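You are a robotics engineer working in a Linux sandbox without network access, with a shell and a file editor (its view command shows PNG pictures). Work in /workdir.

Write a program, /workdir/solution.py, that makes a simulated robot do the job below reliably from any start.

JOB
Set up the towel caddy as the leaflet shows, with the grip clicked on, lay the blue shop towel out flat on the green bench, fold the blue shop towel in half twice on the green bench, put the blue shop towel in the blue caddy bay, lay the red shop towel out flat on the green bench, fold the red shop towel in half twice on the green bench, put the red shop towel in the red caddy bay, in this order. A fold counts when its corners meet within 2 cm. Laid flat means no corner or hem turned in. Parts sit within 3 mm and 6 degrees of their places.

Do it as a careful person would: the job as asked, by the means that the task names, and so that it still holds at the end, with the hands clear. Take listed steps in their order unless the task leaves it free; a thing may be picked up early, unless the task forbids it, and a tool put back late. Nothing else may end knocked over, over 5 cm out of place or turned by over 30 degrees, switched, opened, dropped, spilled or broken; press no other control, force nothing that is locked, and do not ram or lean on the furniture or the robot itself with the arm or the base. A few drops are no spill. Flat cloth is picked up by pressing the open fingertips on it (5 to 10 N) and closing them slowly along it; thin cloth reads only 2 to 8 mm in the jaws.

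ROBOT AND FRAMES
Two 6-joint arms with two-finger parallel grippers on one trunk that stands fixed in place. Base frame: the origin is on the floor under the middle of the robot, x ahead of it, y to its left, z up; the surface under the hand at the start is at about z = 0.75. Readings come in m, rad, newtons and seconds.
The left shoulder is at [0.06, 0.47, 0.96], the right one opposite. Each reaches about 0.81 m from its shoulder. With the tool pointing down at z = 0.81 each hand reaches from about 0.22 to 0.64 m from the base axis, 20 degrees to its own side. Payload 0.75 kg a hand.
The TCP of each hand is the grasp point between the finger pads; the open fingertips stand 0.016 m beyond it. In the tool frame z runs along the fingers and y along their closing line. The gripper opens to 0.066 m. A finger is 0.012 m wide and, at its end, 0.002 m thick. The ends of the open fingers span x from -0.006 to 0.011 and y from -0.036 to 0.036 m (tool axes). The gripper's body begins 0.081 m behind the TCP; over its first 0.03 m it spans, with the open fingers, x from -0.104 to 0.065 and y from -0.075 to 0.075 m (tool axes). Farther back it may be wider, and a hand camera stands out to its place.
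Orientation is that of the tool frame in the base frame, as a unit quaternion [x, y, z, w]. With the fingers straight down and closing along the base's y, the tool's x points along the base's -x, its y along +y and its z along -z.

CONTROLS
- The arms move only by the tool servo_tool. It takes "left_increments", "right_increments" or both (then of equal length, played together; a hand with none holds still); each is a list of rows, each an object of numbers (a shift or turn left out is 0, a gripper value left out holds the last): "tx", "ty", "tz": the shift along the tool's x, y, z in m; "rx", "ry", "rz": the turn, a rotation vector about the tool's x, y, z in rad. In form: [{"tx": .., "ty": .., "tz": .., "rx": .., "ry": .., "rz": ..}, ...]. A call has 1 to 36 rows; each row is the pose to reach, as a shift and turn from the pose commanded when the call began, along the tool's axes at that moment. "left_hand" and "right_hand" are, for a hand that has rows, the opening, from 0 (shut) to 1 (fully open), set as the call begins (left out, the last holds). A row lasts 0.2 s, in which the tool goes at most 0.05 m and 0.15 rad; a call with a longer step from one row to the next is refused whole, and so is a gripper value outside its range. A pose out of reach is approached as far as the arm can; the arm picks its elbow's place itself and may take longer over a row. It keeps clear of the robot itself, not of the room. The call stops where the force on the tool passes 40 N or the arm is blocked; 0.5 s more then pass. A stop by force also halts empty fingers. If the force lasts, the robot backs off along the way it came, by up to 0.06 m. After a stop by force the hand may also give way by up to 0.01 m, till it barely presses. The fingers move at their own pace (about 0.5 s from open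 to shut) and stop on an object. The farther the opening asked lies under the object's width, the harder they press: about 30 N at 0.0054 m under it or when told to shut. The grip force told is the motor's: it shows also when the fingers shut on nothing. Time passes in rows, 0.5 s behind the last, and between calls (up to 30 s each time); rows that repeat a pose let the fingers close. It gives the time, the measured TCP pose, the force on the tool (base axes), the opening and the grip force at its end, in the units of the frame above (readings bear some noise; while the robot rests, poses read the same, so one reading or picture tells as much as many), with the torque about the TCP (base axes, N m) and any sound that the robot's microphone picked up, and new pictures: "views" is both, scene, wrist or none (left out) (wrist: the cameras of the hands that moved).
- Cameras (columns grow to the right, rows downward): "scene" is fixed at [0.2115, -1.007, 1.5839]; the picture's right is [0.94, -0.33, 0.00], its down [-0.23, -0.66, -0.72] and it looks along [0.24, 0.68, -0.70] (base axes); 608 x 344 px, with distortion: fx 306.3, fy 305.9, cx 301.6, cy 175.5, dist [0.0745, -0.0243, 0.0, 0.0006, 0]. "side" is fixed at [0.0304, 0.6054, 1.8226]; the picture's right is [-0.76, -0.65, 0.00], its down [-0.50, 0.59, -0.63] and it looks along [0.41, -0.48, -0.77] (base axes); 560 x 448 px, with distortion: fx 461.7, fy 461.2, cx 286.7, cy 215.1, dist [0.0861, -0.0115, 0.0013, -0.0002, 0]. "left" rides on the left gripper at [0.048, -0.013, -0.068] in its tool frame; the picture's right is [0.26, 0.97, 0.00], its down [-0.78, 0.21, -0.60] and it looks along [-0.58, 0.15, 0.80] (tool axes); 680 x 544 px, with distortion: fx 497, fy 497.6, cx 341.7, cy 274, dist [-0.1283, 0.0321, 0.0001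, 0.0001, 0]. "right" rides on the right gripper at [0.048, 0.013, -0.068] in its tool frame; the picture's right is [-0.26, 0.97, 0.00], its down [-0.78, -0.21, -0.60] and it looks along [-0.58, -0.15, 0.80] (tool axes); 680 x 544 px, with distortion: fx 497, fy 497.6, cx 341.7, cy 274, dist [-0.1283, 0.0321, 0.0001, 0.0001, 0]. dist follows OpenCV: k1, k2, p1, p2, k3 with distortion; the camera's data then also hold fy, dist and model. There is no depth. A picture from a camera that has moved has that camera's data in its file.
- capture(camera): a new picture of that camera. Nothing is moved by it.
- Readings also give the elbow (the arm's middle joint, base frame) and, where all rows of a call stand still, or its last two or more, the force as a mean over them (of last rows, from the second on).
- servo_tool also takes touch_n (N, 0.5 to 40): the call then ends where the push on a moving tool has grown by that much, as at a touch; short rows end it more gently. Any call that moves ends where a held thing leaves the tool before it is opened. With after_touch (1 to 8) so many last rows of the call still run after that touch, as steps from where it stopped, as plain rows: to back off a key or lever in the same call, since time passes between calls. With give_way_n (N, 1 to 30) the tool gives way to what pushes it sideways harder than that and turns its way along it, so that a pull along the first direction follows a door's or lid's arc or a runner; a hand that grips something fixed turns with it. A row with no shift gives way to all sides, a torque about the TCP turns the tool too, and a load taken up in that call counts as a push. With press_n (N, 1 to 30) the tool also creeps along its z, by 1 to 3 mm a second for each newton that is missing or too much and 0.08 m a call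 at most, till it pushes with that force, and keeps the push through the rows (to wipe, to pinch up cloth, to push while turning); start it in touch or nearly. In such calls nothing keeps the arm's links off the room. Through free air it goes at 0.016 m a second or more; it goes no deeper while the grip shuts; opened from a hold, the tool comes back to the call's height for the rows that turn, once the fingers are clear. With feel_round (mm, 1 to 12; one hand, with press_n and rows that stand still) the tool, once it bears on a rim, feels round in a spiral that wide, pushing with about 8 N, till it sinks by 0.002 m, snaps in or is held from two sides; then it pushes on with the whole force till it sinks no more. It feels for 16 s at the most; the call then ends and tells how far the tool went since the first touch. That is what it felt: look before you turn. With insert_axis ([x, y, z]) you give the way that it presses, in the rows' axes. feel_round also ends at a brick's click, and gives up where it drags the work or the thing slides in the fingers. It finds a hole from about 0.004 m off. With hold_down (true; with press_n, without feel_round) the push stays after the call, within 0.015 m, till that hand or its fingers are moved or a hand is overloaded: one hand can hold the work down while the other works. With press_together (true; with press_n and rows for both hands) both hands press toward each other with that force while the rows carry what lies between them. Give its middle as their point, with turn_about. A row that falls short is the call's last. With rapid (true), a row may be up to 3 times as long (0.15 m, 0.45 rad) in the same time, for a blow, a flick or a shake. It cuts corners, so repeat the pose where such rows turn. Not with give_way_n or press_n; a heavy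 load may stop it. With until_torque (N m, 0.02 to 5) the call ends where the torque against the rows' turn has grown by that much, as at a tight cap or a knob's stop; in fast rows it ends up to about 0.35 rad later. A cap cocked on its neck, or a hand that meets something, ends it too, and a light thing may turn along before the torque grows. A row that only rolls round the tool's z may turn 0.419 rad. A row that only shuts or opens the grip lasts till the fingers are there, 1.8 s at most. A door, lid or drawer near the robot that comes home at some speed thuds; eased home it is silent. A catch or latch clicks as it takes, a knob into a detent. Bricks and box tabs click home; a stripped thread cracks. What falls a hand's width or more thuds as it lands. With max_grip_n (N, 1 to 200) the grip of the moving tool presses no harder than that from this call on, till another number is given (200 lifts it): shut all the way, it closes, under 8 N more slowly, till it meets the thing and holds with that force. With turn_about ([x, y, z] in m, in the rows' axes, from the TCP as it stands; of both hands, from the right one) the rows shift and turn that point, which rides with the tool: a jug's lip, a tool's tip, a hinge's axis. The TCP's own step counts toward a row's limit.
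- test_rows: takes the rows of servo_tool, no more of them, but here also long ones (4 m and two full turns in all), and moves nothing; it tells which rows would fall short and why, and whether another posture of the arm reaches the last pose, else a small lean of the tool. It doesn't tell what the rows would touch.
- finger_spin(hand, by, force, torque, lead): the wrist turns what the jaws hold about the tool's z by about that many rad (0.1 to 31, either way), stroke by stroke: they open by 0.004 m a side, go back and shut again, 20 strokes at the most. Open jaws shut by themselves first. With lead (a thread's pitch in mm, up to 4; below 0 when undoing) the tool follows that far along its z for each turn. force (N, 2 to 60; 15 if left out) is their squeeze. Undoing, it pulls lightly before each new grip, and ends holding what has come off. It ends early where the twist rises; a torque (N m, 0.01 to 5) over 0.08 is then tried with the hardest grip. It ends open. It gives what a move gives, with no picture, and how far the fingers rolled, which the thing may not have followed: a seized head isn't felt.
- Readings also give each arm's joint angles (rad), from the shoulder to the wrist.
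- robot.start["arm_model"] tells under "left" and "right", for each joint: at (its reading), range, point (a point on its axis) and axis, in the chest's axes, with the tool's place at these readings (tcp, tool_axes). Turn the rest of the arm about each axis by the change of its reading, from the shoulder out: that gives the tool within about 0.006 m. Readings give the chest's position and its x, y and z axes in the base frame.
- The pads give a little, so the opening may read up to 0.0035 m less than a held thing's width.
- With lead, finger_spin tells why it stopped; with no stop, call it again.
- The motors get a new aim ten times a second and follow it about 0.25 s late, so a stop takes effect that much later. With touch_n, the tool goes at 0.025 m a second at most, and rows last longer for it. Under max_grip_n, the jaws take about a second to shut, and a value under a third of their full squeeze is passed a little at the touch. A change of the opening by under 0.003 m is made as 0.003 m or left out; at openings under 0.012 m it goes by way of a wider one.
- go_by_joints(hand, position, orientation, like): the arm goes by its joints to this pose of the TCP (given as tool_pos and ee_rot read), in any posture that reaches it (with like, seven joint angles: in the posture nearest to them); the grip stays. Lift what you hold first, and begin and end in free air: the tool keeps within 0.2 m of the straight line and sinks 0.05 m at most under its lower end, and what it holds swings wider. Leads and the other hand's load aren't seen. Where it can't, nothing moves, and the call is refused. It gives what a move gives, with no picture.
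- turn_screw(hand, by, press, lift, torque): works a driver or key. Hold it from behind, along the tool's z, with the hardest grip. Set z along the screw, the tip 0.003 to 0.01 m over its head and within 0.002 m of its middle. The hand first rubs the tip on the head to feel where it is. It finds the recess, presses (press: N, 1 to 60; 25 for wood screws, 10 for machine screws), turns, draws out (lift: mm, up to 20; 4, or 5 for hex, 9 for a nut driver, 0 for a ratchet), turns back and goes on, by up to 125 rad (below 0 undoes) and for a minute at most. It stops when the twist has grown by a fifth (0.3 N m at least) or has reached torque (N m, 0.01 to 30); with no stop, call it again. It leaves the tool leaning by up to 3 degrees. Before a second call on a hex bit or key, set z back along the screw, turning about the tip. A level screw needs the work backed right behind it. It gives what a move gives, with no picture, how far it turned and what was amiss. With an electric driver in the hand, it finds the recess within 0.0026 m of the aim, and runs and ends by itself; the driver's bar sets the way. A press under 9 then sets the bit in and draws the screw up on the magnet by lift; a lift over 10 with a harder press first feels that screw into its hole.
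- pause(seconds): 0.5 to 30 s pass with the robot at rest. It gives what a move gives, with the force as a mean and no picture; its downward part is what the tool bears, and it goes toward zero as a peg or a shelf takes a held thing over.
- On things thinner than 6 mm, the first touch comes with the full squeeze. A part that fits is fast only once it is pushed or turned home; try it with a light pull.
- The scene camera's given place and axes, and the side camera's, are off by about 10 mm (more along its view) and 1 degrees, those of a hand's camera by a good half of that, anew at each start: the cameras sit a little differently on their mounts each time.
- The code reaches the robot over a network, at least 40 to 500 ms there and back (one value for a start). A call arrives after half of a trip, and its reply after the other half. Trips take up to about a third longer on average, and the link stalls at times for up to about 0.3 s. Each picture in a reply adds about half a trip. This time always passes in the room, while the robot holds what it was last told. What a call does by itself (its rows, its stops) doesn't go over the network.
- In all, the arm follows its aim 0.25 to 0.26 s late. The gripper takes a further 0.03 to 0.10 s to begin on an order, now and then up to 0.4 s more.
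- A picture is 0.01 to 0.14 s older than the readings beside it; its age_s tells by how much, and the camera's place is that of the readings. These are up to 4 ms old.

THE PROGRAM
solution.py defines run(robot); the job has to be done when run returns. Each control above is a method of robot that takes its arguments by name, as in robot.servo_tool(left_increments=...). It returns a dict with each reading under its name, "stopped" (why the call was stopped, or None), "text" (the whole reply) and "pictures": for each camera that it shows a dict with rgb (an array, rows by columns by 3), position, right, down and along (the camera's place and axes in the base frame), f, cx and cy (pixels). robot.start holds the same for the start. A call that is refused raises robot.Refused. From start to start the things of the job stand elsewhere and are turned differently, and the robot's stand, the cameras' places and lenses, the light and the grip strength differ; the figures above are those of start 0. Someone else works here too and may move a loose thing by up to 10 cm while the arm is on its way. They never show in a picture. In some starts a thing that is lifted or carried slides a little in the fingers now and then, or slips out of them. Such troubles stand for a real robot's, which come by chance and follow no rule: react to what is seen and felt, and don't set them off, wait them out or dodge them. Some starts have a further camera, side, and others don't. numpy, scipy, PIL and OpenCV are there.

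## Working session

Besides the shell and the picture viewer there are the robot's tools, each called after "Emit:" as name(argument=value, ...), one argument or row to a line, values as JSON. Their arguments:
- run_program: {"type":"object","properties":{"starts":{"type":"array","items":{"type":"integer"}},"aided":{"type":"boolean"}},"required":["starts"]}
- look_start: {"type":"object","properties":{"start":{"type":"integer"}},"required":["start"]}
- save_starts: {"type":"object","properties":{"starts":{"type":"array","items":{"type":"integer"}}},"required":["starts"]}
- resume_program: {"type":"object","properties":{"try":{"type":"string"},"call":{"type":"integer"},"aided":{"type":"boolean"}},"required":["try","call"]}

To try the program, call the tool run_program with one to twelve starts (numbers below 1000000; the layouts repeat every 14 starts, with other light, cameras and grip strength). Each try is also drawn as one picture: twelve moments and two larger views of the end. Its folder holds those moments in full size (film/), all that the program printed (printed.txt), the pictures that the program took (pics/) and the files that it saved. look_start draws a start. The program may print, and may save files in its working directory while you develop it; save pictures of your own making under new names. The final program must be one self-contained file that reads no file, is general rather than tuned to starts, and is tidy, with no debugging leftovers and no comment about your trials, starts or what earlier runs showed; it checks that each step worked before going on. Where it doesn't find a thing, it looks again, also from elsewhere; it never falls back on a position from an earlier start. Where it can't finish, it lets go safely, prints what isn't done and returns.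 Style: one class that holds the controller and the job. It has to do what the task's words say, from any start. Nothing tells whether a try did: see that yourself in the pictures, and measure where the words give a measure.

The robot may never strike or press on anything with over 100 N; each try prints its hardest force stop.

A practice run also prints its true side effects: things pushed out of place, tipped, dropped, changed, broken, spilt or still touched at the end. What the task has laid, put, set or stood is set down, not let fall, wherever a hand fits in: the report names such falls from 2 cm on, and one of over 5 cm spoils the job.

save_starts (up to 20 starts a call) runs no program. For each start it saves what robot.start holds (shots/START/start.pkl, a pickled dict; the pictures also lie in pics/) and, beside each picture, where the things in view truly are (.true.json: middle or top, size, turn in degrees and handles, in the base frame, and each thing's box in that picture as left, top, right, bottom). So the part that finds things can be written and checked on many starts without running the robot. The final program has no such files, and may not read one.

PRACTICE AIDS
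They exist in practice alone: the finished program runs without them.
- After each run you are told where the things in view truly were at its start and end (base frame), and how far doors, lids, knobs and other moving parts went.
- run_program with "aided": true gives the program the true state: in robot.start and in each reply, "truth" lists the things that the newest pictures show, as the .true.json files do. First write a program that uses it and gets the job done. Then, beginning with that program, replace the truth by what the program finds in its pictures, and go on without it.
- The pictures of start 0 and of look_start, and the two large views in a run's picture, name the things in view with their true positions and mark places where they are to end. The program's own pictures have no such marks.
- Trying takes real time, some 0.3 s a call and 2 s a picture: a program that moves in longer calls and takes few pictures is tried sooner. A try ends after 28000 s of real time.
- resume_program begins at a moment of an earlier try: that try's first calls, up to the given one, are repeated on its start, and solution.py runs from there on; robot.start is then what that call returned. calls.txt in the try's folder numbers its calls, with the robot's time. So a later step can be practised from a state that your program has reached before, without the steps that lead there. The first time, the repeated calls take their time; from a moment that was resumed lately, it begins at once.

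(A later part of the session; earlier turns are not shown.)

```bash
cd /workdir; ls; wc -l src/*; cat src/p0_head.py src/p1_init.py
```

```text
__pycache__
an.py
an2.py
an3.py
an4.py
an5.py
an6.py
an7.py
an8.py
an9.py
base.py
build.py
cal.pkl
cal2.pkl
dev.py
devrun.py
dry.py
dry2.py
e1.py
ed.py
exp1.py
exp2.py
exp3.py
exp4.py
exp5.py
exp6.py
exp7.py
exp8.py
exp9.py
fits.pkl
full.py
job.py
lf.sh
lg.sh
mont.py
p7_old.txt
p7_old2.txt
pairs.pkl
pics
pri.pkl
rm.py
runs
seen.pkl
sh.py
shots
so.py
solution.py
src
src_061
src_069
ss.py
start0
sv.py
sw.py
t1.py
t10.py
t11.py
t12.py
t13.py
t14.py
t15.py
t16.py
t17.py
t18.py
t19.py
t2.py
t20.py
t21.py
t22.py
t23.py
t24.py
t25.py
t26.py
t27.py
t28.py
t29.py
t3.py
t30.py
t31.py
t32.py
t33.py
t34.py
t35.py
t36.py
t37.py
t38.py
t39.py
t4.py
t40.py
t41.py
t42.py
t43.py
t44.py
t5.py
t6.py
t7.py
t8.py
t9.py
v
vis.py
wm.py
   190 src/p0_head.py
    82 src/p1_init.py
   184 src/p2_motion.py
   199 src/p3_vision.py
   125 src/p4_calib.py
   306 src/p5_caddy.py
   143 src/p6_towel_vision.py
   582 src/p7_towel.py
  1811 total
"""Sets up the towel caddy, then flattens, folds and stows the two shop towels.

World coordinates are the robot's base frame. The caddy's frame has its origin on the bench
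under the caddy's middle, u along the caddy toward the RED bay, v to the left and z up.
A pose is a pair (position, rotation matrix).
"""
import itertools
from types import SimpleNamespace

import cv2
import numpy as np
from scipy import ndimage
from scipy.optimize import least_squares
from scipy.spatial.transform import Rotation

HANDS = ("left", "right")
UP = np.array([0.0, 0.0, 1.0])
BENCH_Z = 0.75
JAW = 0.066                      # full opening
FINGERTIP = np.array([0.0039, 0.0, 0.0155])
PAD = FINGERTIP - [0, 0, 0.006]  # where a held part pivots

# Arm: the six live joints among the seven readings, and how stiffly their motors hold (N m/rad).
JOINTS = [0, 1, 3, 4, 5, 6]
STIFFNESS = np.array([80.0, 135.0, 200.0, 30.0, 60.0, 12.0])
ROW_TIME, ROW_SHIFT, ROW_TURN, MAX_ROWS = 0.2, 0.049, 0.147, 36

# Where the hands wait, and their views of the caddy for calibration: the TCP's offset from the
# caddy's middle (m), then yaw, pitch and roll (degrees).
PARKED = {"left": (0.27, 0.40, 1.05), "right": (0.27, -0.45, 1.08)}
CADDY_VIEWS = {
    "right": [(0.04, -0.08, 0.21, 85, 12, 10), (0.01, -0.08, 0.22, 70, -5, 35), (-0.09, 0.12, 0.25, 70, -40, -35),
              (-0.18, 0.04, 0.19, 5, 35, 10), (-0.09, 0.23, 0.20, -30, 30, -35), (-0.01, 0.14, 0.19, -55, 0, -35),
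              (0.06, -0.03, 0.34, -110, -40, -25), (-0.14, -0.01, 0.24, -105, -35, 40)],
    "left": [(0.03, 0.48, 0.22, -120, 40, 35), (-0.10, 0.46, 0.38, -125, 10, 50), (-0.15, 0.33, 0.29, -120, -25, 40),
             (-0.01, 0.39, 0.19, -60, 40, -50), (-0.13, 0.27, 0.27, 0, -35, -50), (-0.13, 0.38, 0.24, 0, -10, -50)]}

# How far the joints' zeros, the camera's place and turn and the shoulder's place and tilt may be off.
CALIBRATION_SPREAD = [0.015] * 3 + [0.06, 0.04, 0.04] + [0.01] * 3 + [0.015] * 3 + [0.005, 0.005, 0.002] + [0.006] * 2

# The caddy, in its own frame.
CADDY_U, CADDY_V, RIM, FLOOR = 0.206, 0.101, 0.045, 0.006
LABELS = {"red": 0.094, "blue": -0.100}
SPARE_SLOT = (0.190, 0.0, FLOOR)

# Looks at the caddy: the place (u, v), the camera's distance and the hand's yaw and pitch (degrees).
SURVEYS = [[(0.10, 0, 0.30, 0, -5), (-0.04, 0, 0.30, 0, -50), (-0.10, 0, 0.28, 0, -28)],
           [(0.08, 0, 0.33, 90, -20), (-0.08, 0, 0.33, 90, -20), (0, 0, 0.33, -80, -20), (0.16, 0, 0.25, 0, -15)],
           [(0, 0, 0.36, 0, -30), (-0.1, 0.2, 0.33, 0, -25), (0.12, 0.2, 0.33, 0, -10), (-0.1, -0.17, 0.3, 0, -25),
            (0.1, -0.17, 0.3, 0, -10)]]
STANDING = [0.01, 0.01, 0.0002, 0.002, 0.002, 0.1]      # how far a standing part may be from a guess

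# The parts, in the leaflet's order. Each is a plate across the caddy with its origin in the middle of
# its foot: half of its outline (v, z), its thickness and how its edges are rounded. hold is the height
# of the fingertips on it and entry its height over the seat where it first meets the caddy. It goes in
# leaning toward +u or -u, so that one edge catches while it slides in from beside its place.
CLIP = dict(outline=[(0.025, 0), (0.025, 0.040)], thick=0.015, rounded=0.0005, hold=0.029, by_ends=True,
            entry=0.030, notch=0.008, feel=2, push=8)
DIVIDER = SimpleNamespace(
    name="divider", colour="brown", outline=[(0.094, 0), (0.094, 0.039), (0.045, 0.060), (0.030, 0.060), (0.030, 0.072)],
    thick=0.008, rounded=0.0, hold=0.050, by_ends=False, pitch=0.0, seat=(0, 0, FLOOR), pause=0.05, entry=0.039,
    notch=0.0, lean=0.26, beside=-0.0025, feel=4, push=4, view=(0.0, 0, 0.27, 0, 5))
GRIP = SimpleNamespace(
    name="grip", colour="grey", outline=[(0.042, 0), (0.042, 0.026)], thick=0.020, rounded=0.003, hold=0.010,
    by_ends=False, pitch=0.0, seat=(0, 0, 0.066), pause=0.0, entry=0.012, notch=0.0, lean=-0.26, beside=-0.003,
    feel=4, push=28, view=(0.02, 0, 0.27, 0, 5))
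PARTS = [DIVIDER, GRIP,
         SimpleNamespace(name="red clip", colour="red", pitch=0.1, seat=(0.203, 0, 0.015), pause=-0.17, lean=-0.26,
                         beside=-0.003, view=(0.15, 0, 0.22, 0, 0), **CLIP),
         SimpleNamespace(name="blue clip", colour="blue", pitch=-0.3, seat=(-0.203, 0, 0.015), pause=0.0, lean=0.26,
                         beside=0.003, view=(-0.15, 0, 0.22, 170, 0), **CLIP)]

# The towels: their side, and the middle of the place where they are laid out and folded.
SIDE = 0.276
WORK = np.array([0.405, -0.015, BENCH_Z])
TOWEL_PLACES = [(0.40, 0.25), WORK[:2], (0.62, 0.05), (0.62, 0.38), (0.28, 0.42), (0.40, -0.38)]
TOWEL_VIEWS = [("right", (0.3, -0.45)), ("left", (0.3, 0.45)), ("left", (-0.5, 0.0))]
INSET = 0.011                    # from a towel's side to the hand on its hem
LEVEL = -0.01                    # the tilt at which both fingertips of a leaning hand press alike
CURL = 0.008                     # how far a flat corner may seem to fall short

# Ways of held cloth, along the direction in which it is laid. A hem: its run from the middle of the work
# place and its height. A towel that hangs from its middle, for each fold: run and height as shares of the
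# hanging length. LEANS is how far the fingers trail there, so that both halves land alike.
LIFT = [(-0.075, 0.22), (-0.135, 0.31), (-0.17, 0.30)]
LAY = [(-0.17, 0.27), (-0.12, 0.25), (-0.06, 0.22), (0.0, 0.16), (0.055, 0.085), (0.095, 0.035), (0.135, 0.006)]
DRAPES = [[(0.0, 1.2), (0.16, 1.06), (0.56, 0.97), (0.97, 0.85), (1.33, 0.63), (1.69, 0.33), (1.97, 0.06)],
          [(0.0, 1.27), (0.19, 1.12), (0.67, 1.01), (1.25, 0.87), (1.63, 0.65), (1.97, 0.35), (2.2, 0.07)]]
LEANS = np.array([0.8, 0.8, 0.8, 0.7, 0.5, 0.25, 0.1])
TUNE = SimpleNamespace(bites=(0.040, 0.055), seed=(0.035, 0.017), pin=False, nip=10, stow=0, insets=(0.020, 0.020), way=1, lean=1.0, shift=0.0,
                       scoop=0.054, tilt=0.05, force=4, release=0.6, steps=16, passes=3, redo=False, until=3,
                       edge=0.005, inset=0.011, flip=1, over=0.005, slack=0.0005)

# Where a folded towel waits beside the caddy (v), the way of its spine from there over the caddy's side
# into the bay (v, z), and the looks at the bays.
STAGE = 0.225
STOWS = [[(0.185, 0.03), (0.15, 0.058), (0.10, 0.064), (0.06, 0.058), (0.025, 0.042), (-0.003, 0.024), (-0.026, 0.013)],
         [(0.185, 0.03), (0.15, 0.065), (0.105, 0.088), (0.06, 0.092), (0.02, 0.075), (-0.008, 0.045), (-0.028, 0.013)]]
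BAY_VIEWS = {colour: [(u, 0, 0.33, 90, -35), (u, 0, 0.33, -135, -35)] for colour, u in LABELS.items()}


class JobError(Exception):
    """A step could not be finished."""


def turn(vector):
    """Rotation matrix of a rotation vector."""
    return cv2.Rodrigues(np.asarray(vector, float))[0]


def turn_of(matrix):
    """Rotation vector of a rotation matrix."""
    return Rotation.from_matrix(matrix).as_rotvec()


def unit(vector):
    vector = np.asarray(vector, float)
    return vector / (np.linalg.norm(vector, axis=-1, keepdims=True) + 1e-12)


def wrap(angle):
    return (angle + np.pi) % (2 * np.pi) - np.pi


def heading(angle):
    return np.array([np.cos(angle), np.sin(angle), 0.0])


def bearing(vector):
    return float(np.arctan2(vector[1], vector[0]))


def at(point, height):
    """The point above the bench at this height."""
    return np.array([point[0], point[1], BENCH_Z + height])


def hand_down(yaw, pitch=0.0, roll=0.0):
    """Fingers down, the camera looking toward yaw; pitch leans them ahead, roll to the left."""
    return turn([0, 0, yaw]) @ turn([0, -pitch, 0]) @ turn([roll, 0, 0]) @ np.diag([-1.0, 1.0, -1.0])


def fingertips_at(point, rotation):
    """The tool's pose that puts the fingertips at the point."""
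    return np.asarray(point, float) - rotation @ FINGERTIP, rotation


def fingertips_of(pose):
    return pose[0] + pose[1] @ FINGERTIP


def fingertips_over(point, rotation, height=0.0):
    """The tool's pose with the fingertips over the point and their lowest corner at this height."""
    return fingertips_at(at(point, height + 0.005 * abs(rotation[2, 0])), rotation)


def body_of(pose):
    """The corners of a box round the gripper's body."""
    return pose[0] + np.array(list(itertools.product((-0.105, 0.07), (-0.075, 0.075), (-0.081, -0.14)))) @ pose[1].T


def placed(u=0.0, v=0.0, z=0.0):
    return np.array([u, v, z], float), np.eye(3)


def raised(pose, height):
    return pose[0] + height * UP, pose[1]


def compose(a, b):
    return a[0] + a[1] @ b[0], a[1] @ b[1]


def invert(a):
    return -a[1].T @ a[0], a[1].T


def blend(a, b, share):
    return a[0] + share * (b[0] - a[0]), turn(share * turn_of(b[1] @ a[1].T)) @ a[1]


def nudge(pose, step):
    """The pose shifted and turned in place by a six-vector in the outer frame."""
    return pose[0] + step[:3], turn(step[3:]) @ pose[1]


def gap(a, b):
    """The six-vector that nudges pose a into pose b."""
    return np.r_[b[0] - a[0], turn_of(b[1] @ a[1].T)]


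def project(view, camera, points):
    """Pixels of points, for the view's lens at this camera pose."""
    local = (np.reshape(points, (-1, 3)) - camera[0]) @ camera[1]
    x, y = local[:, :2].T / np.maximum(local[:, 2], 1e-3)
    r2 = np.minimum(x * x + y * y, 2.0)
    k1, k2, p1, p2 = view.dist[:4]
    radial = 1 + k1 * r2 + k2 * r2 * r2
    bent = np.c_[x * radial + 2 * p1 * x * y + p2 * (r2 + 2 * x * x),
                 y * radial + p1 * (r2 + 2 * y * y) + 2 * p2 * x * y]
    return bent * view.lens.diagonal()[:2] + view.lens[:2, 2]


def rays(view, pixels):
    """World directions of pixels."""
    flat = cv2.undistortPoints(np.reshape(pixels, (-1, 1, 2)).astype(float), view.lens, view.dist)[:, 0]
    return np.c_[flat, np.ones(len(flat))] @ view.camera[1].T


def on_level(view, pixels, height):
    """Where pixels lie if they are at this height over the bench."""
    way = rays(view, pixels)
    return view.camera[0] + way * ((BENCH_Z + height - view.camera[0][2]) / way[:, 2:])


def sample(image, pixels):
    """The values of an image or a mask at pixels (a two-dimensional array of them), zero outside."""
    pixels = pixels.astype(np.float32)
    values = cv2.remap(image, pixels[..., 0], pixels[..., 1], cv2.INTER_LINEAR, borderValue=0)
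    return values / np.float32(255 if image.ndim == 2 else 1)


def grid(low, high, step, height=0.0):
    """Points over the bench: rows run along x, columns along y."""
    x, y = np.meshgrid(np.arange(low[0], high[0], step), np.arange(low[1], high[1], step), indexing="ij")
    return np.dstack([x, y, np.full_like(x, BENCH_Z + height)])


def pixels_of(view, points):
    """The pixels of a grid of world points; those behind the camera lie far outside."""
    pixels = project(view, view.camera, points).reshape(*points.shape[:-1], 2)
    local = (points - view.camera[0]) @ view.camera[1]
    pixels[np.linalg.norm(local[..., :2], axis=-1) > 1.3 * local[..., 2]] = -100
    return pixels


def largest_contour(mask):
    contours = cv2.findContours(mask, cv2.RETR_EXTERNAL, cv2.CHAIN_APPROX_NONE)[0]
    return max(contours, key=cv2.contourArea, default=np.zeros((1, 1, 2), np.int32))


def chroma(rgb, blur=0.8):
    """Log red/green, log blue/green and brightness."""
    image = cv2.GaussianBlur(rgb.astype(np.float32), (0, 0), blur) + 2
    return np.log(image[..., 0] / image[..., 1]), np.log(image[..., 2] / image[..., 1]), image.max(2)


def edge(start, end, outward, inside, outside, spacing=0.004):
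    """A straight edge of a model, between two kinds of colour."""
    start, end = np.array(start, float), np.array(end, float)
    length = np.linalg.norm(end - start)
    along = np.linspace(0.0015, length - 0.0015, max(3, int(length / spacing)))
    return SimpleNamespace(points=start + along[:, None] * unit(end - start), tangent=unit(end - start),
                           outward=np.array(outward, float), inside=inside, outside=outside)


class TowelJob:
    """The controller of both arms and the job they do."""

    def __init__(self, robot):
        self.robot = robot
        self.state = robot.start
        self.arms = {hand: self.make_arm(hand) for hand in HANDS}
        for hand, arm in self.arms.items():
            picture = robot.start["pictures"][hand]
            arm.command = arm.goal = self.read_pose(hand)
            arm.mount = arm.read_mount = compose(invert(arm.goal), self.read_camera(picture))
            arm.gains = self.white_balance(picture["rgb"])
        self.caddy = self.held = None
        self.laid = heading(0.0)         # toward the edge by which the towel was last laid down
        self.chance = np.random.default_rng(0)
```

```bash
cd /workdir; cat src/p7_towel.py
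```

```text
    # -------------------------------------------------------------- handling a towel

    def can_work(self, hand, pose):
        """Whether the hand can be at this pose near the bench, clear of the room and of the robot's body."""
        return self.clear_of_room(pose) and body_of(pose)[:, 0].min() > 0.165 and self.posture(hand, pose) is not None

    def holds_cloth(self, hand):
        return 0.0009 < self.width(hand) < 0.02

    def half_span(self, hands):
        """Half the distance between the fingertips of these hands."""
        tips = [fingertips_of(self.pose(hand)) for hand in hands]
        return np.linalg.norm(tips[0] - tips[-1]) / 2

    def approach(self, towel, poses, opening):
        """Brings the hands over their poses, by way of a look. Tells whether the towel is still as it was."""
        middle = np.mean([pose[0] for pose in poses.values()], 0)
        for hand in HANDS:
            if hand not in poses:
                self.park(hand)
        for hand, pose in poses.items():
            self.jump(hand, (pose[0] + 0.08 * UP + 0.02 * unit(pose[0] - middle), pose[1]))
        self.move({hand: raised(pose, 0.07) for hand, pose in poses.items()}, grip=dict.fromkeys(poses, opening))
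        return all(self.unmoved(towel, self.look(hand), fingertips_of(pose)) for hand, pose in poses.items())

    def touch_down(self, poses, force):
        """Lowers the fingertips onto the cloth at the poses and presses them on it."""
        self.move({hand: raised(pose, 0.025) for hand, pose in poses.items()})
        push = np.outer([0, 0, 0, 0.4, 0.8, 1], -force * UP)
        self.follow({hand: [raised(pose, z) for z in (0.016, 0.007, 0.002, 0, 0, 0)] for hand, pose in poses.items()},
                    forces=dict.fromkeys(poses, push))

    def let_go(self, hands, opening=0.45):
        """Opens the hands by stages and lifts them off the cloth."""
        self.follow({hand: [self.arms[hand].goal] * 3 for hand in hands}, grip=dict.fromkeys(hands, opening))
        self.follow({hand: [raised(self.arms[hand].goal, z) for z in (0.005, 0.01)] for hand in hands})
        self.move({hand: [self.arms[hand].goal[0] + z * UP for z in (0.005, 0.08)] for hand in hands}, speed=0.1,
                  grip=dict.fromkeys(hands, 1.0))

    def slide_towel(self, towel, point, goal, angle):
        """Slides the towel under two fingertips so that it turns by the angle and its point comes to the goal.

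        Returns it as it then lies.
        """
        depth = ndimage.distance_transform_edt(towel.inner)
        deep = towel.points[depth > 0.6 * depth.max()]
        middle = at(deep[np.argmin(np.linalg.norm(deep - towel.centre, axis=1))], 0)
        axis = bearing(np.linalg.eigh(np.cov(towel.points[towel.inner][:, :2].T))[1][:, 1])
        end, options = goal + turn(angle * UP) @ (middle - point), []

        def least_leaning(hand, yaw, share):
            poses = (fingertips_over(middle + share * (end - middle), hand_down(yaw + share * angle, pitch), 0.002)
                     for pitch in (0, 0.12, -0.12, 0.24, -0.24, 0.36, -0.36))
            return next((pose for pose in poses if self.can_work(hand, pose) and self.can_work(hand, raised(pose, 0.1))), None)

        for hand, yaw in itertools.product(HANDS, axis + np.arange(8) * np.pi / 4):
            path = list(itertools.takewhile(bool, (least_leaning(hand, yaw, k / 12) for k in range(13))))
            rolls = np.array([self.posture(hand, pose)[5] for pose in path])
            path = path[:min([len(path), *(np.flatnonzero(np.abs(np.diff(rolls)) > 1) + 1)])]
            if len(path) > 1:
                awkward = 0.9 * np.cos(yaw - axis) ** 2 + 0.1 * np.abs(rolls).max() + 10 * max(1 + pose[1][2, 2] for pose in path)
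                options.append((len(path) - awkward, hand, path))
        if not options:
            return towel
        _, hand, path = max(options, key=lambda option: option[0])
        if self.approach(towel, {hand: path[0]}, 1.0):
            self.move({hand: raised(path[0], 0.03)})
            for level in (0.018, 0.012, 0.006, 0.0) if self.folds_of(towel) is None else (0.0,):
                self.follow({hand: [raised(path[0], level)] * 2}, forces={hand: -2 * UP})
                height = self.pose(hand)[0][2] - path[0][0][2]
                if height > level + 0.001:
                    break
            self.log("slide", hand, len(path), np.degrees(angle), level, height)
            self.move({hand: [raised(pose, max(level, height - 0.001)) for pose in path]}, speed=0.1, rest=1,
                      forces={hand: -3 * UP})
            self.move({hand: self.pose(hand)[0] + 0.09 * UP})
            slid = self.find_towel(towel.colour, fingertips_of(self.pose(hand)))
            if np.linalg.norm(slid.outline[::20, None] - towel.outline, axis=2).min(1).mean() > 0.006:
                self.laid = turn(angle * (len(path) - 1) / 12 * UP) @ self.laid
            return slid
        return self.find_towel(towel.colour, towel.centre)

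    @staticmethod
    def grip_pose(grip, inside=0.0, height=0.0, tilt=0.0):
        """The tool's pose with its fingertips this far inward of the grip's point; tilt points them inward."""
        rotation = turn(tilt * np.cross(grip.inward, UP)) @ hand_down(bearing(grip.along), grip.pitch)
        return fingertips_over(grip.point + inside * grip.inward, rotation, grip.point[2] - BENCH_Z + height)

    def plan_grips(self, spots, least=0.0, sweep=0.0):
        """Grips at spots, given for each hand as a point, the way the hand faces and the way into the cloth.

        Each hand leans as little as it may. None if the hands cannot be there together.
        """
        choices = [[grip for pitch in np.arange(least, 0.76, 0.05)
                    for grip in [SimpleNamespace(point=point, along=along, inward=inward, pitch=pitch)]
                    if all(self.can_work(hand, self.grip_pose(grip, *off)) for off in itertools.product({0, -sweep}, (0, 0.09)))]
                   for hand, (point, along, inward) in spots.items()]
        ways = np.array([heading(angle) for angle in np.arange(0, np.pi, 0.2)]).T
        for grips in sorted(itertools.product(*choices), key=lambda grips: sum(grip.pitch ** 2 for grip in grips)):
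            spans = [body_of(self.grip_pose(grip)) @ ways for grip in grips]
            if len(grips) == 1 or (spans[0].min(0) - spans[1].max(0)).max() > 0.005:
                return dict(zip(spots, grips))
        return None

    def plan_tow(self, routes):
        """The poses of shut fingertips that press on the cloth along routes of points, as far as they can go."""
        def spot(hand, point, swivel):
            shoulder = self.arms[hand].points[1]
            along = heading(bearing(point - shoulder) - np.sign(shoulder[1]) * swivel)
            return point + 0.005 * along, along, np.cross(UP, along)

        best = []
        for swivels in itertools.product((0.4, 0.0, 0.8), repeat=len(routes)):
            plans = (self.plan_grips({hand: spot(hand, *stop) for hand, *stop in zip(routes, stops, swivels)}, 0.25)
                     for stops in zip(*routes.values()) if min(stop[0] for stop in stops) > 0.26)
            best = max(best, list(itertools.takewhile(bool, plans)), key=len)
            if len(best) == min(map(len, routes.values())):
                break
        return {hand: [self.grip_pose(plan[hand]) for plan in best] for hand in routes} if len(best) > 1 else None

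    def tow(self, towel, paths):
        """Draws the cloth along the bench under the fingertips; that leaves no crease. Returns the towel as it then lies."""
        poses, place = {hand: path[0] for hand, path in paths.items()}, towel.centre
        if self.approach(towel, poses, 0.0):
            self.touch_down(poses, 5)
            self.move({hand: path[1:] for hand, path in paths.items()}, speed=0.1, rest=1, forces=dict.fromkeys(paths, -5 * UP))
            self.log("towed", [(gap(path[-1], self.pose(hand))[:3] * 1000, fingertips_of(path[-1]) * 1000) for hand, path in paths.items()])
            self.move({hand: self.pose(hand)[0] + 0.09 * UP for hand in paths})
            ends = np.mean([path[-1][0] for path in paths.values()], 0)
            place = ends + 0.08 * unit(towel.centre - ends)
        self.hold(list(paths), grip=dict.fromkeys(paths, 1.0))
        return self.find_towel(towel.colour, place)

    def pinch(self, towel, grips, bite, plies=1):
        """Pinches up so many plies at each grip. Tells whether every hand holds them and no more."""
        poses, hands = {hand: self.grip_pose(grip, tilt=LEVEL * (plies == 2)) for hand, grip in grips.items()}, list(grips)
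        if not self.approach(towel, poses, (TUNE.seed[0] if plies == 2 else bite) / JAW):
            return False
        if plies == 2:
            self.crease(poses, bite)
        self.touch_down(poses, 10 if plies == 2 else 7)
        if self.hold(hands, 2, grip=dict.fromkeys(hands, 0.0), max_grip_n=30):
            self.hold(hands, 2, grip=dict.fromkeys(hands, 0.0))
        self.log("pinched", [(gap(poses[hand], self.pose(hand))[:3] * 1000, self.width(hand), grips[hand].pitch) for hand in grips])
        return all(self.holds_cloth(hand) and (self.width(hand) < 0.005 or plies > 1) for hand in hands)

    def crease(self, poses, opening):
        """Nips a ridge into the strip under both hands, so that its two plies rise as one in the pinch that follows."""
        wide, narrow = np.array(TUNE.seed) / JAW
        if TUNE.pin:
            self.hold(["left"], 1, grip={"left": 0.0})
            self.touch_down(poses, TUNE.nip)
            self.hold(["right"], 2, grip={"right": narrow}, max_grip_n=30)
            self.mark("seed")
            self.follow({"left": [raised(poses["left"], z) for z in (0, 0.006, 0.016, 0.02)]})
            self.hold(["left"], 1, grip={"left": wide})
            self.touch_down({"left": poses["left"]}, 10)
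            self.hold(["left"], 2, grip={"left": narrow})
        else:
            self.touch_down(poses, TUNE.nip)
            self.hold(HANDS, 2, grip=dict.fromkeys(HANDS, narrow), max_grip_n=30)
            self.mark("seed")
        self.follow({hand: [raised(pose, z) for z in (0, 0, 0.002, 0.008, 0.016, 0.02)] for hand, pose in poses.items()})
        self.hold(HANDS, 1, grip=dict.fromkeys(HANDS, opening / JAW))

    def sweep(self, grips, widths, tilt, force):
        """Takes the pressed fingers through these widths: the inner one stands still at the grip's point,
        and the outer one sweeps over the cloth."""
        def poses(width):
            return {hand: self.grip_pose(grip, -width / 2, -width / 2 * np.sin(tilt), tilt)
                    for hand, grip in grips.items()}

        self.touch_down(poses(widths[0]), force)
        for width in widths[1:]:
            self.follow({hand: [pose] for hand, pose in poses(width).items()}, forces=dict.fromkeys(grips, -force * UP),
                        grip=dict.fromkeys(grips, width / JAW * (width > 0.011)), max_grip_n=30)
        self.hold(list(grips), 2)
        self.log("swept", [(gap(poses(widths[-1])[hand], self.pose(hand))[:3] * 1000, self.width(hand)) for hand in grips])

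    def carry(self, routes, speed):
        """Moves held cloth; after a stop it goes on to the routes' ends. Tells whether every hand still holds it."""
        if self.move(routes, speed):
            self.move({hand: route[-1] for hand, route in routes.items()}, speed)
        return all(map(self.holds_cloth, routes))

    def choose_hem(self, towel, boldness=0.0, favoured=0):
        """The two corners that most likely end one hem, the left hand's first, and whether that hem is to be
        the far one (1) or the near one (-1), of which one may be favoured. None if there are no such corners."""
        options = []
        for first, second in itertools.permutations(self.corners_of(towel)[:7], 2):
            side = self.side_of(towel, first.index, second.index)
            if 0.11 < side.span < SIDE + 0.015 and side.length < 1.1 * SIDE and max(first.doubt, second.doubt) < 3.3:
                way = 1 if side.outward[0] > -0.3 else -1
                doubt = (first.doubt + second.doubt + side.blur / 5 + 15 * side.bulge.max() - 33 * side.bulge.min()
                         - (0.3 * way + 2 * favoured) * side.outward[0] - 1.5 * side.span + boldness * self.chance.normal())
                options.append((doubt, (first, second)[::-way], way))
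        options.sort(key=lambda option: option[0])
        self.log("pairs", [(o[0], o[1][0].point[:2], o[1][1].point[:2]) for o in options[:3]])
        return options[0][1:] if options else None

    @staticmethod
    def spot_on_hem(corner, other, side):
        """Where fingers close across the hem just inside a corner: the point, the way along the hem and the way
        into the cloth. side tells which of the corner's legs leads to the other corner.

        A corner that is folded under the rest shows that hem as its other leg.
        """
        chord = bearing(other.point - corner.point)
        if corner.covered[side] > 0.015:
            along = corner.legs[-side]
            inward = -side * np.cross(UP, along)
            return corner.point + TUNE.edge * along + 0.009 * inward, along, inward
        along = heading(chord + np.clip(wrap(bearing(corner.legs[side]) - chord), -0.6, 0.6))
        point = corner.point + TUNE.inset * along
        along = heading(bearing(along) + np.clip(wrap(chord - bearing(along)), -0.35, 0.35))
        inward = side * np.cross(UP, along)
        return point + 0.012 * inward, along, inward

    def grips_on_hem(self, corners, way):
        """Grips at both ends of a hem, or None."""
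        return self.plan_grips({hand: self.spot_on_hem(corner, other, side) for hand, corner, other, side
                                in zip(HANDS, corners, corners[::-1], (-way, way))}, 0.2)

    def stretch(self, towel, corners, way):
        """Tows the corners apart till their hem lies straight between the arms.

        Returns the towel as it then lies and the hem's ends; those are None if the corners did not come along.
        """
        ends = [at((0.39 + 0.1 * way, WORK[1] + side * 0.127), 0) for side in (1, -1)]
        paths = self.plan_tow({hand: np.linspace(corner.point + 0.009 * corner.inward, end, 6)
                               for hand, corner, end in zip(HANDS, corners, ends)})
        if not paths:
            return self.slide_towel(towel, towel.centre, WORK, 0.0), None
        towel = self.tow(towel, paths)
        tips = [int(np.argmax(towel.outline @ (0.6 * way, side, 0) - 0.5 * np.linalg.norm(towel.outline - end, axis=1)))
                for side, end in zip((1, -1), ends)]
        misses = np.linalg.norm(towel.outline[tips] - ends, axis=1)
        self.log("stretched", len(paths["left"]), misses * 1000, towel.outline[tips] * 1000)
        return towel, self.corners_of(towel, tips) if misses.max() < 0.05 else None

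    def tease(self, towel, corners):
        """Draws out the first of these corners that a hand can reach. Returns the towel as it then lies."""
< truncated lines 244-309 >
...e(3):
            corners, way = self.choose_hem(towel, boldness, way) or (None, 0)
            if not corners:
                break
            grips = self.grips_on_hem(corners, way)
            if grips:
                return towel, grips, way
            if towel.area > 0.04:
                towel, corners = self.stretch(towel, corners, way)
                return towel, corners and self.grips_on_hem(corners, way), way
            middle = (corners[0].point + corners[1].point) / 2
            towel = self.slide_towel(towel, middle, WORK + [0.045 * way - 0.03, 0, 0], turn_for(*corners))
        return self.tease(towel, self.chance.permutation(self.corners_of(towel)[:3])), None, 0

    def spread(self, towel, boldness):
        """Takes the towel by a hem and lays it out, or does what makes that possible. Returns it as it then lies.

        boldness is how far chance may overrule the choice of the hem.
        """
        grips, way, plies = self.grip_in_caddy(towel), 1, 8
        if not grips:
            (towel, grips, way), plies = self.offer_hem(towel, boldness), 1
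        if not grips:
            return towel
        place = towel.centre
        if self.pinch(towel, grips, 0.032, plies):
            self.lay_out(grips, way)
            place = WORK
        self.let_go(list(grips))
        return self.find_towel(towel.colour, place)

    def square_of(self, towel, width):
        """The towel's corners, from the far right one anticlockwise with a side of this width as the far one,
        and the turn that would square it to the robot."""
        quad = self.quad_of(towel)
        sides = np.roll(quad.corners, -1, 0) - quad.corners
        angles = [wrap(np.pi / 2 - bearing(sides[k] - sides[k - 2])) for k in range(4)]
        far = min(range(4), key=lambda k: abs(angles[k]) + 9 * (abs(quad.sides[k] - width) > 0.06))
        return np.roll(quad.corners, -far, 0), angles[far]

    def smooth(self, towel, far):
        """Strokes the two near or far corners of the spread towel outward. Returns it as it then lies."""
        far_right, far_left, near_left, near_right = self.square_of(towel, SIDE)[0]
        pair, spots = (far_left, far_right) if far else (near_left, near_right), {}
        for hand, corner, other in zip(HANDS, pair, pair[::-1]):
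            along = unit(other - corner)
            across = unit(towel.centre - corner - (towel.centre - corner) @ along * along)
            inward, along = np.cos(0.6) * across + np.sin(0.6) * along, np.cos(0.6) * along - np.sin(0.6) * across
            spots[hand] = (corner + 0.003 * along + 0.048 * inward, along, inward)
        grips = self.plan_grips(spots, 0.35 if far else 0.1, JAW / 2)
        self.log("smooth", grips and [grip.pitch for grip in grips.values()])
        if grips and self.approach(towel, {hand: self.grip_pose(grip) for hand, grip in grips.items()}, 0.0):
            self.sweep(grips, np.linspace(0.004, 0.064, 6), -0.015, 3)
            self.move({hand: self.pose(hand)[0] + 0.08 * UP for hand in HANDS}, speed=0.15)
        return self.find_towel(towel.colour, towel.centre)

    def skew_of(self, towel):
        """How far the spread towel's far hem lies to the left of its near one."""
        squared = towel.points[towel.inner] @ turn(self.square_of(towel, SIDE)[1] * UP).T
        return 12 * np.cov(squared[:, :2].T)[0, 1] / SIDE

    def shear(self, towel, change):
        """Draws the ends of a diagonal apart till the skew has changed by so much. Returns the towel as it then lies."""
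        far_right, far_left, near_left, near_right = self.square_of(towel, SIDE)[0]
        ends = (far_left, near_right) if change > 0 else (near_left, far_right)
        ways = dict(zip(HANDS, np.outer([1, -1], unit(ends[0] - ends[1]))))
        paths = self.plan_tow({hand: end - np.outer([0.034, 0.022], ways[hand]) for hand, end in zip(HANDS, ends)})
        if not paths:
            return self.slide_towel(towel, towel.centre, WORK, 0.0)
        poses = {hand: path[0] for hand, path in paths.items()}
        if self.approach(towel, poses, 0.0):
            self.touch_down(poses, 5)
            start = self.half_span(HANDS)
            for pull in np.arange(0.003, 0.018, 0.0015):
                self.follow({hand: [nudge(pose, np.r_[pull * ways[hand], 0, 0, 0])] for hand, pose in poses.items()},
                            forces=dict.fromkeys(HANDS, -5 * UP))
                if self.half_span(HANDS) - start > abs(change) / 8 ** 0.5 + TUNE.slack:
                    break
            self.log("sheared", change * 1000, pull * 1000, (self.half_span(HANDS) - start) * 1000)
            self.move({hand: self.pose(hand)[0] + 0.08 * UP for hand in HANDS}, speed=0.15)
        return self.find_towel(towel.colour, towel.centre)

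    def neaten(self, towel):
        """Smooths the spread towel's corners and pulls it square. Returns it as it then lies.

        Cloth springs back part of the way, so the squaring is overdone a little.
        """
        wished = -TUNE.over * np.sign(self.skew_of(towel))
        self.log("skew", self.skew_of(towel) * 1000)
        for far in (False, True):
            towel = self.smooth(towel, far)
        for _ in range(2):
            quad = self.quad_of(towel)
            if quad.curls.max() > CURL:
                towel = self.smooth(towel, quad.corners[quad.curls.argmax()][0] > towel.centre[0])
        for _ in range(2):
            change = wished - self.skew_of(towel)
            self.log("skew", self.skew_of(towel) * 1000)
            if self.folds_of(towel) == 0 and abs(change) > 0.003:
                towel = self.shear(towel, change)
        self.log("skew", self.skew_of(towel) * 1000)
        return towel

    def fold(self, towel, folds):
        """Folds the towel in half, or first slides it to where that can be done. Returns it as it then lies.

        Both hands pinch up its middle, so that the halves hang side by side, and draw them down onto the bench.
        """
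        (far_right, far_left, near_left, near_right), angle = self.square_of(towel, SIDE / (folds + 1))
        way, spots = TUNE.way if folds else -np.sign(self.laid[0]), []
        if folds and self.laid @ heading(-angle) < 0:
            return self.slide_towel(towel, towel.centre, WORK, wrap(angle + np.pi))
        for side, far, near in ((-1, far_left, near_left), (1, far_right, near_right)):
            ahead = unit(far - near)
            inward = side * np.cross(UP, ahead)
            spot = (far + near) / 2 + 0.03 * inward
            before, behind, beside = (self.span_of(towel, spot, axis) for axis in (ahead, -ahead, -inward))
            creased = -way * (2 * TUNE.shift if folds else np.clip(SIDE - before - behind, 0, 0.008))
            spots.append(spot + (before - behind + creased) / 2 * ahead + (TUNE.insets[folds] - beside) * inward)
            self.log("spans", before * 1000, behind * 1000, beside * 1000, spots[-1] * 1000)
        left, right = spots
        along = unit(right - left)
        ahead = np.cross(UP, along)
        grips = self.plan_grips({"left": (left, along, ahead), "right": (right, -along, ahead)}, 0.35)
        if not grips or abs(angle) > 0.4:
            return self.slide_towel(towel, towel.centre, WORK, angle)
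        middle, length, place = (left + right) / 2, SIDE / 2 - 0.014 * (folds + 1), towel.centre
        square, start = turn((-np.pi / 2 - bearing(along)) * UP), 0.395 - way * 0.115
        stops = []
        for (run, height), most in zip(DRAPES[folds], LEANS * (TUNE.lean if folds else 1)):
            for lean in np.r_[most:0:-0.1, 0]:
                poses = {hand: fingertips_over((start + way * length * run, WORK[1], 0) + square @ (grip.point - middle),
                                               turn([0, way * lean, 0]) @ square @ self.grip_pose(grip)[1], length * height)
                         for hand, grip in grips.items()}
                if all(self.can_work(hand, pose) for hand, pose in poses.items()):
                    break
            stops.append(poses)
        if self.pinch(towel, grips, TUNE.bites[folds], folds + 1):
            self.truth("pinched")
            self.carry({hand: [self.grip_pose(grip, 0, 0.06), self.grip_pose(grip, 0, DRAPES[folds][0][1] * length)]
                        for hand, grip in grips.items()}, 0.12)
            self.hold(HANDS, 2)
            self.truth("plumb")
            self.carry({hand: [stops[0][hand]] for hand in HANDS}, 0.12)
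            self.hold(HANDS, 2)
            self.truth("hanging")
            self.carry({hand: [stop[hand] for stop in stops[1:]] for hand in HANDS}, 0.12)
            self.log("widths", [self.width(hand) for hand in HANDS])
            self.laid = way * heading(0.0 if folds else -np.pi / 2 * TUNE.flip)
            place = (start + way * (length * DRAPES[folds][-1][0] - SIDE / 4), WORK[1])
        self.let_go(HANDS, 0.25)
        return self.find_towel(towel.colour, place)

    def stow(self, towel):
        """Scoops up the folded towel by its spine and draws it over the caddy's side into its bay, or first
        slides it to where that can be done. Returns it as it then lies, or None once it is in the bay."""
        self.park("left")
        self.survey(BAY_VIEWS[towel.colour][:1])
        corners, angle = self.square_of(towel, SIDE / 2)
        inward = min((heading(k * np.pi / 2 - angle) for k in range(4)), key=lambda way: way @ self.laid)
        stage = compose(self.caddy, placed(LABELS[towel.colour], STAGE))[0]
        angle = wrap(bearing(self.caddy[1][:, 1]) - bearing(inward))
        point = towel.centre + (TUNE.scoop - self.span_of(towel, towel.centre, -inward)) * inward
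        grips = self.plan_grips({"right": (at(point, 0.003), np.cross(inward, UP), inward)}, 0.0, JAW / 2)
        self.log("stage", angle, (towel.centre - stage) * 1000, bool(grips))
        if not grips or abs(angle) > 0.2 or np.linalg.norm(towel.centre - stage) > 0.025:
            return self.slide_towel(towel, towel.centre, stage, angle)
        grip, wide = grips["right"], min(TUNE.scoop + 0.01, 0.064)
        if self.approach(towel, {"right": self.grip_pose(grip, -wide / 2)}, wide / JAW):
            self.sweep(grips, np.linspace(wide, 0.01, 6), TUNE.tilt, TUNE.force)
            self.truth("scooped")
            if self.holds_cloth("right"):
                route = [compose(self.caddy, fingertips_at((LABELS[towel.colour], v, z), hand_down(0.0))) for v, z in STOWS[TUNE.stow]]
                self.carry({"right": route[:3]}, 0.07)
                self.truth("on rim")
                self.carry({"right": route[3:]}, 0.07)
                self.truth("in bay")
                self.log("width", self.width("right"))
        self.let_go(["right"], TUNE.release)
        return None if self.is_stowed(towel.colour) else self.find_towel(towel.colour, stage)

    def is_stowed(self, colour):
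        """Whether the towel lies folded within its bay."""
        self.park("left")
        views = self.survey(BAY_VIEWS[colour])
        middle = compose(self.caddy, placed(LABELS[colour]))[0]
        towel = self.outline_towel(colour, views, middle, FLOOR + 0.006)
        if not towel:
            return False
        self.seen(towel, views)
        u, v, _ = np.abs((towel.outline - middle) @ self.caddy[1]).max(0)
        return self.folds_of(towel) == 2 and u < 0.099 and v < CADDY_V

    def put_away(self, colour):
        """Lays the towel out, folds it twice and stows it. What comes next is read from how it lies."""
        towel, folds, tries, neat = self.find_towel(colour), None, 0, False
        for _ in range(TUNE.steps):
            seen = self.folds_of(towel)
            if folds is not None and seen not in (folds, folds + 1) and not TUNE.redo and folds:
                break
            folds = seen if seen == 0 or (folds is not None and seen in (folds, folds + 1)) else None
            self.log("STATE", colour, folds)
            self.mark(f"{colour}_{self.robot.n}")
            try:
                if folds is None:
                    if tries > TUNE.passes:
                        break
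                    tries, neat = tries + 1, False
                    towel = self.spread(towel, 0.3 * max(0, tries - 5))
                elif folds == 0 and not neat:
                    towel, neat = self.neaten(towel), True
                elif folds >= TUNE.until:
                    return
                elif folds < 2:
                    towel = self.fold(towel, folds)
                else:
                    towel = self.stow(towel)
                    if not towel:
                        return
            except (JobError, self.robot.Refused) as trouble:
                self.log("TROUBLE", trouble)
                self.set_down()
                towel = self.find_towel(colour, towel.centre)
        raise JobError(f"the {colour} towel is not folded and stowed")

    def set_down(self):
        """Lowers whatever cloth the hands hold, lets it go and takes them out of the way."""
        holding = [hand for hand in HANDS if self.holds_cloth(hand)]
        for hand in holding:
            pose = self.pose(hand)
            u, v, _ = np.abs((fingertips_of(pose) - self.caddy[0]) @ self.caddy[1])
            lowest = BENCH_Z + 0.015 + RIM * (u < CADDY_U + 0.04 and v < CADDY_V + 0.04)
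            self.try_move(hand, raised(pose, min(0.0, lowest - fingertips_of(pose)[2])))
        for hand in holding:
            self.hold([hand], 2, grip={hand: 0.5})
        for hand in HANDS:
            if self.pose(hand)[0][2] < BENCH_Z + 0.1:
                self.try_move(hand, raised(self.pose(hand), 0.07))
            self.park(hand)

    def try_move(self, hand, pose):
        """Moves as far toward the pose as the hand can reach."""
        start = self.pose(hand)
        for share in (1.0, 0.7, 0.4):
            try:
                return self.move({hand: blend(start, pose, share)}, 0.1)
            except (JobError, self.robot.Refused):
                continue
        return None

    # ------------------------------------------------------------------------- job

    def retire(self, hand):
        """Sets down whatever the hand still holds and takes it out of the way."""
        self.move({hand: self.pose(hand)[0] + 0.05 * UP})
        self.park(hand)

    def run(self):
        steps = [("find the caddy", self.calibrate), ("set up the caddy", self.set_up_caddy),
                 ("put away the blue towel", lambda: self.put_away("blue")),
                 ("put away the red towel", lambda: self.put_away("red"))]
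        while steps:
            try:
                steps[0][1]()
            except (JobError, self.robot.Refused) as trouble:
                print(f"Stopped: {trouble}. Not done: {', '.join(name for name, _ in steps)}.")
                break
            steps.pop(0)
        for hand in HANDS:
            self.park(hand)


def run(robot):
    TowelJob(robot).run()
```

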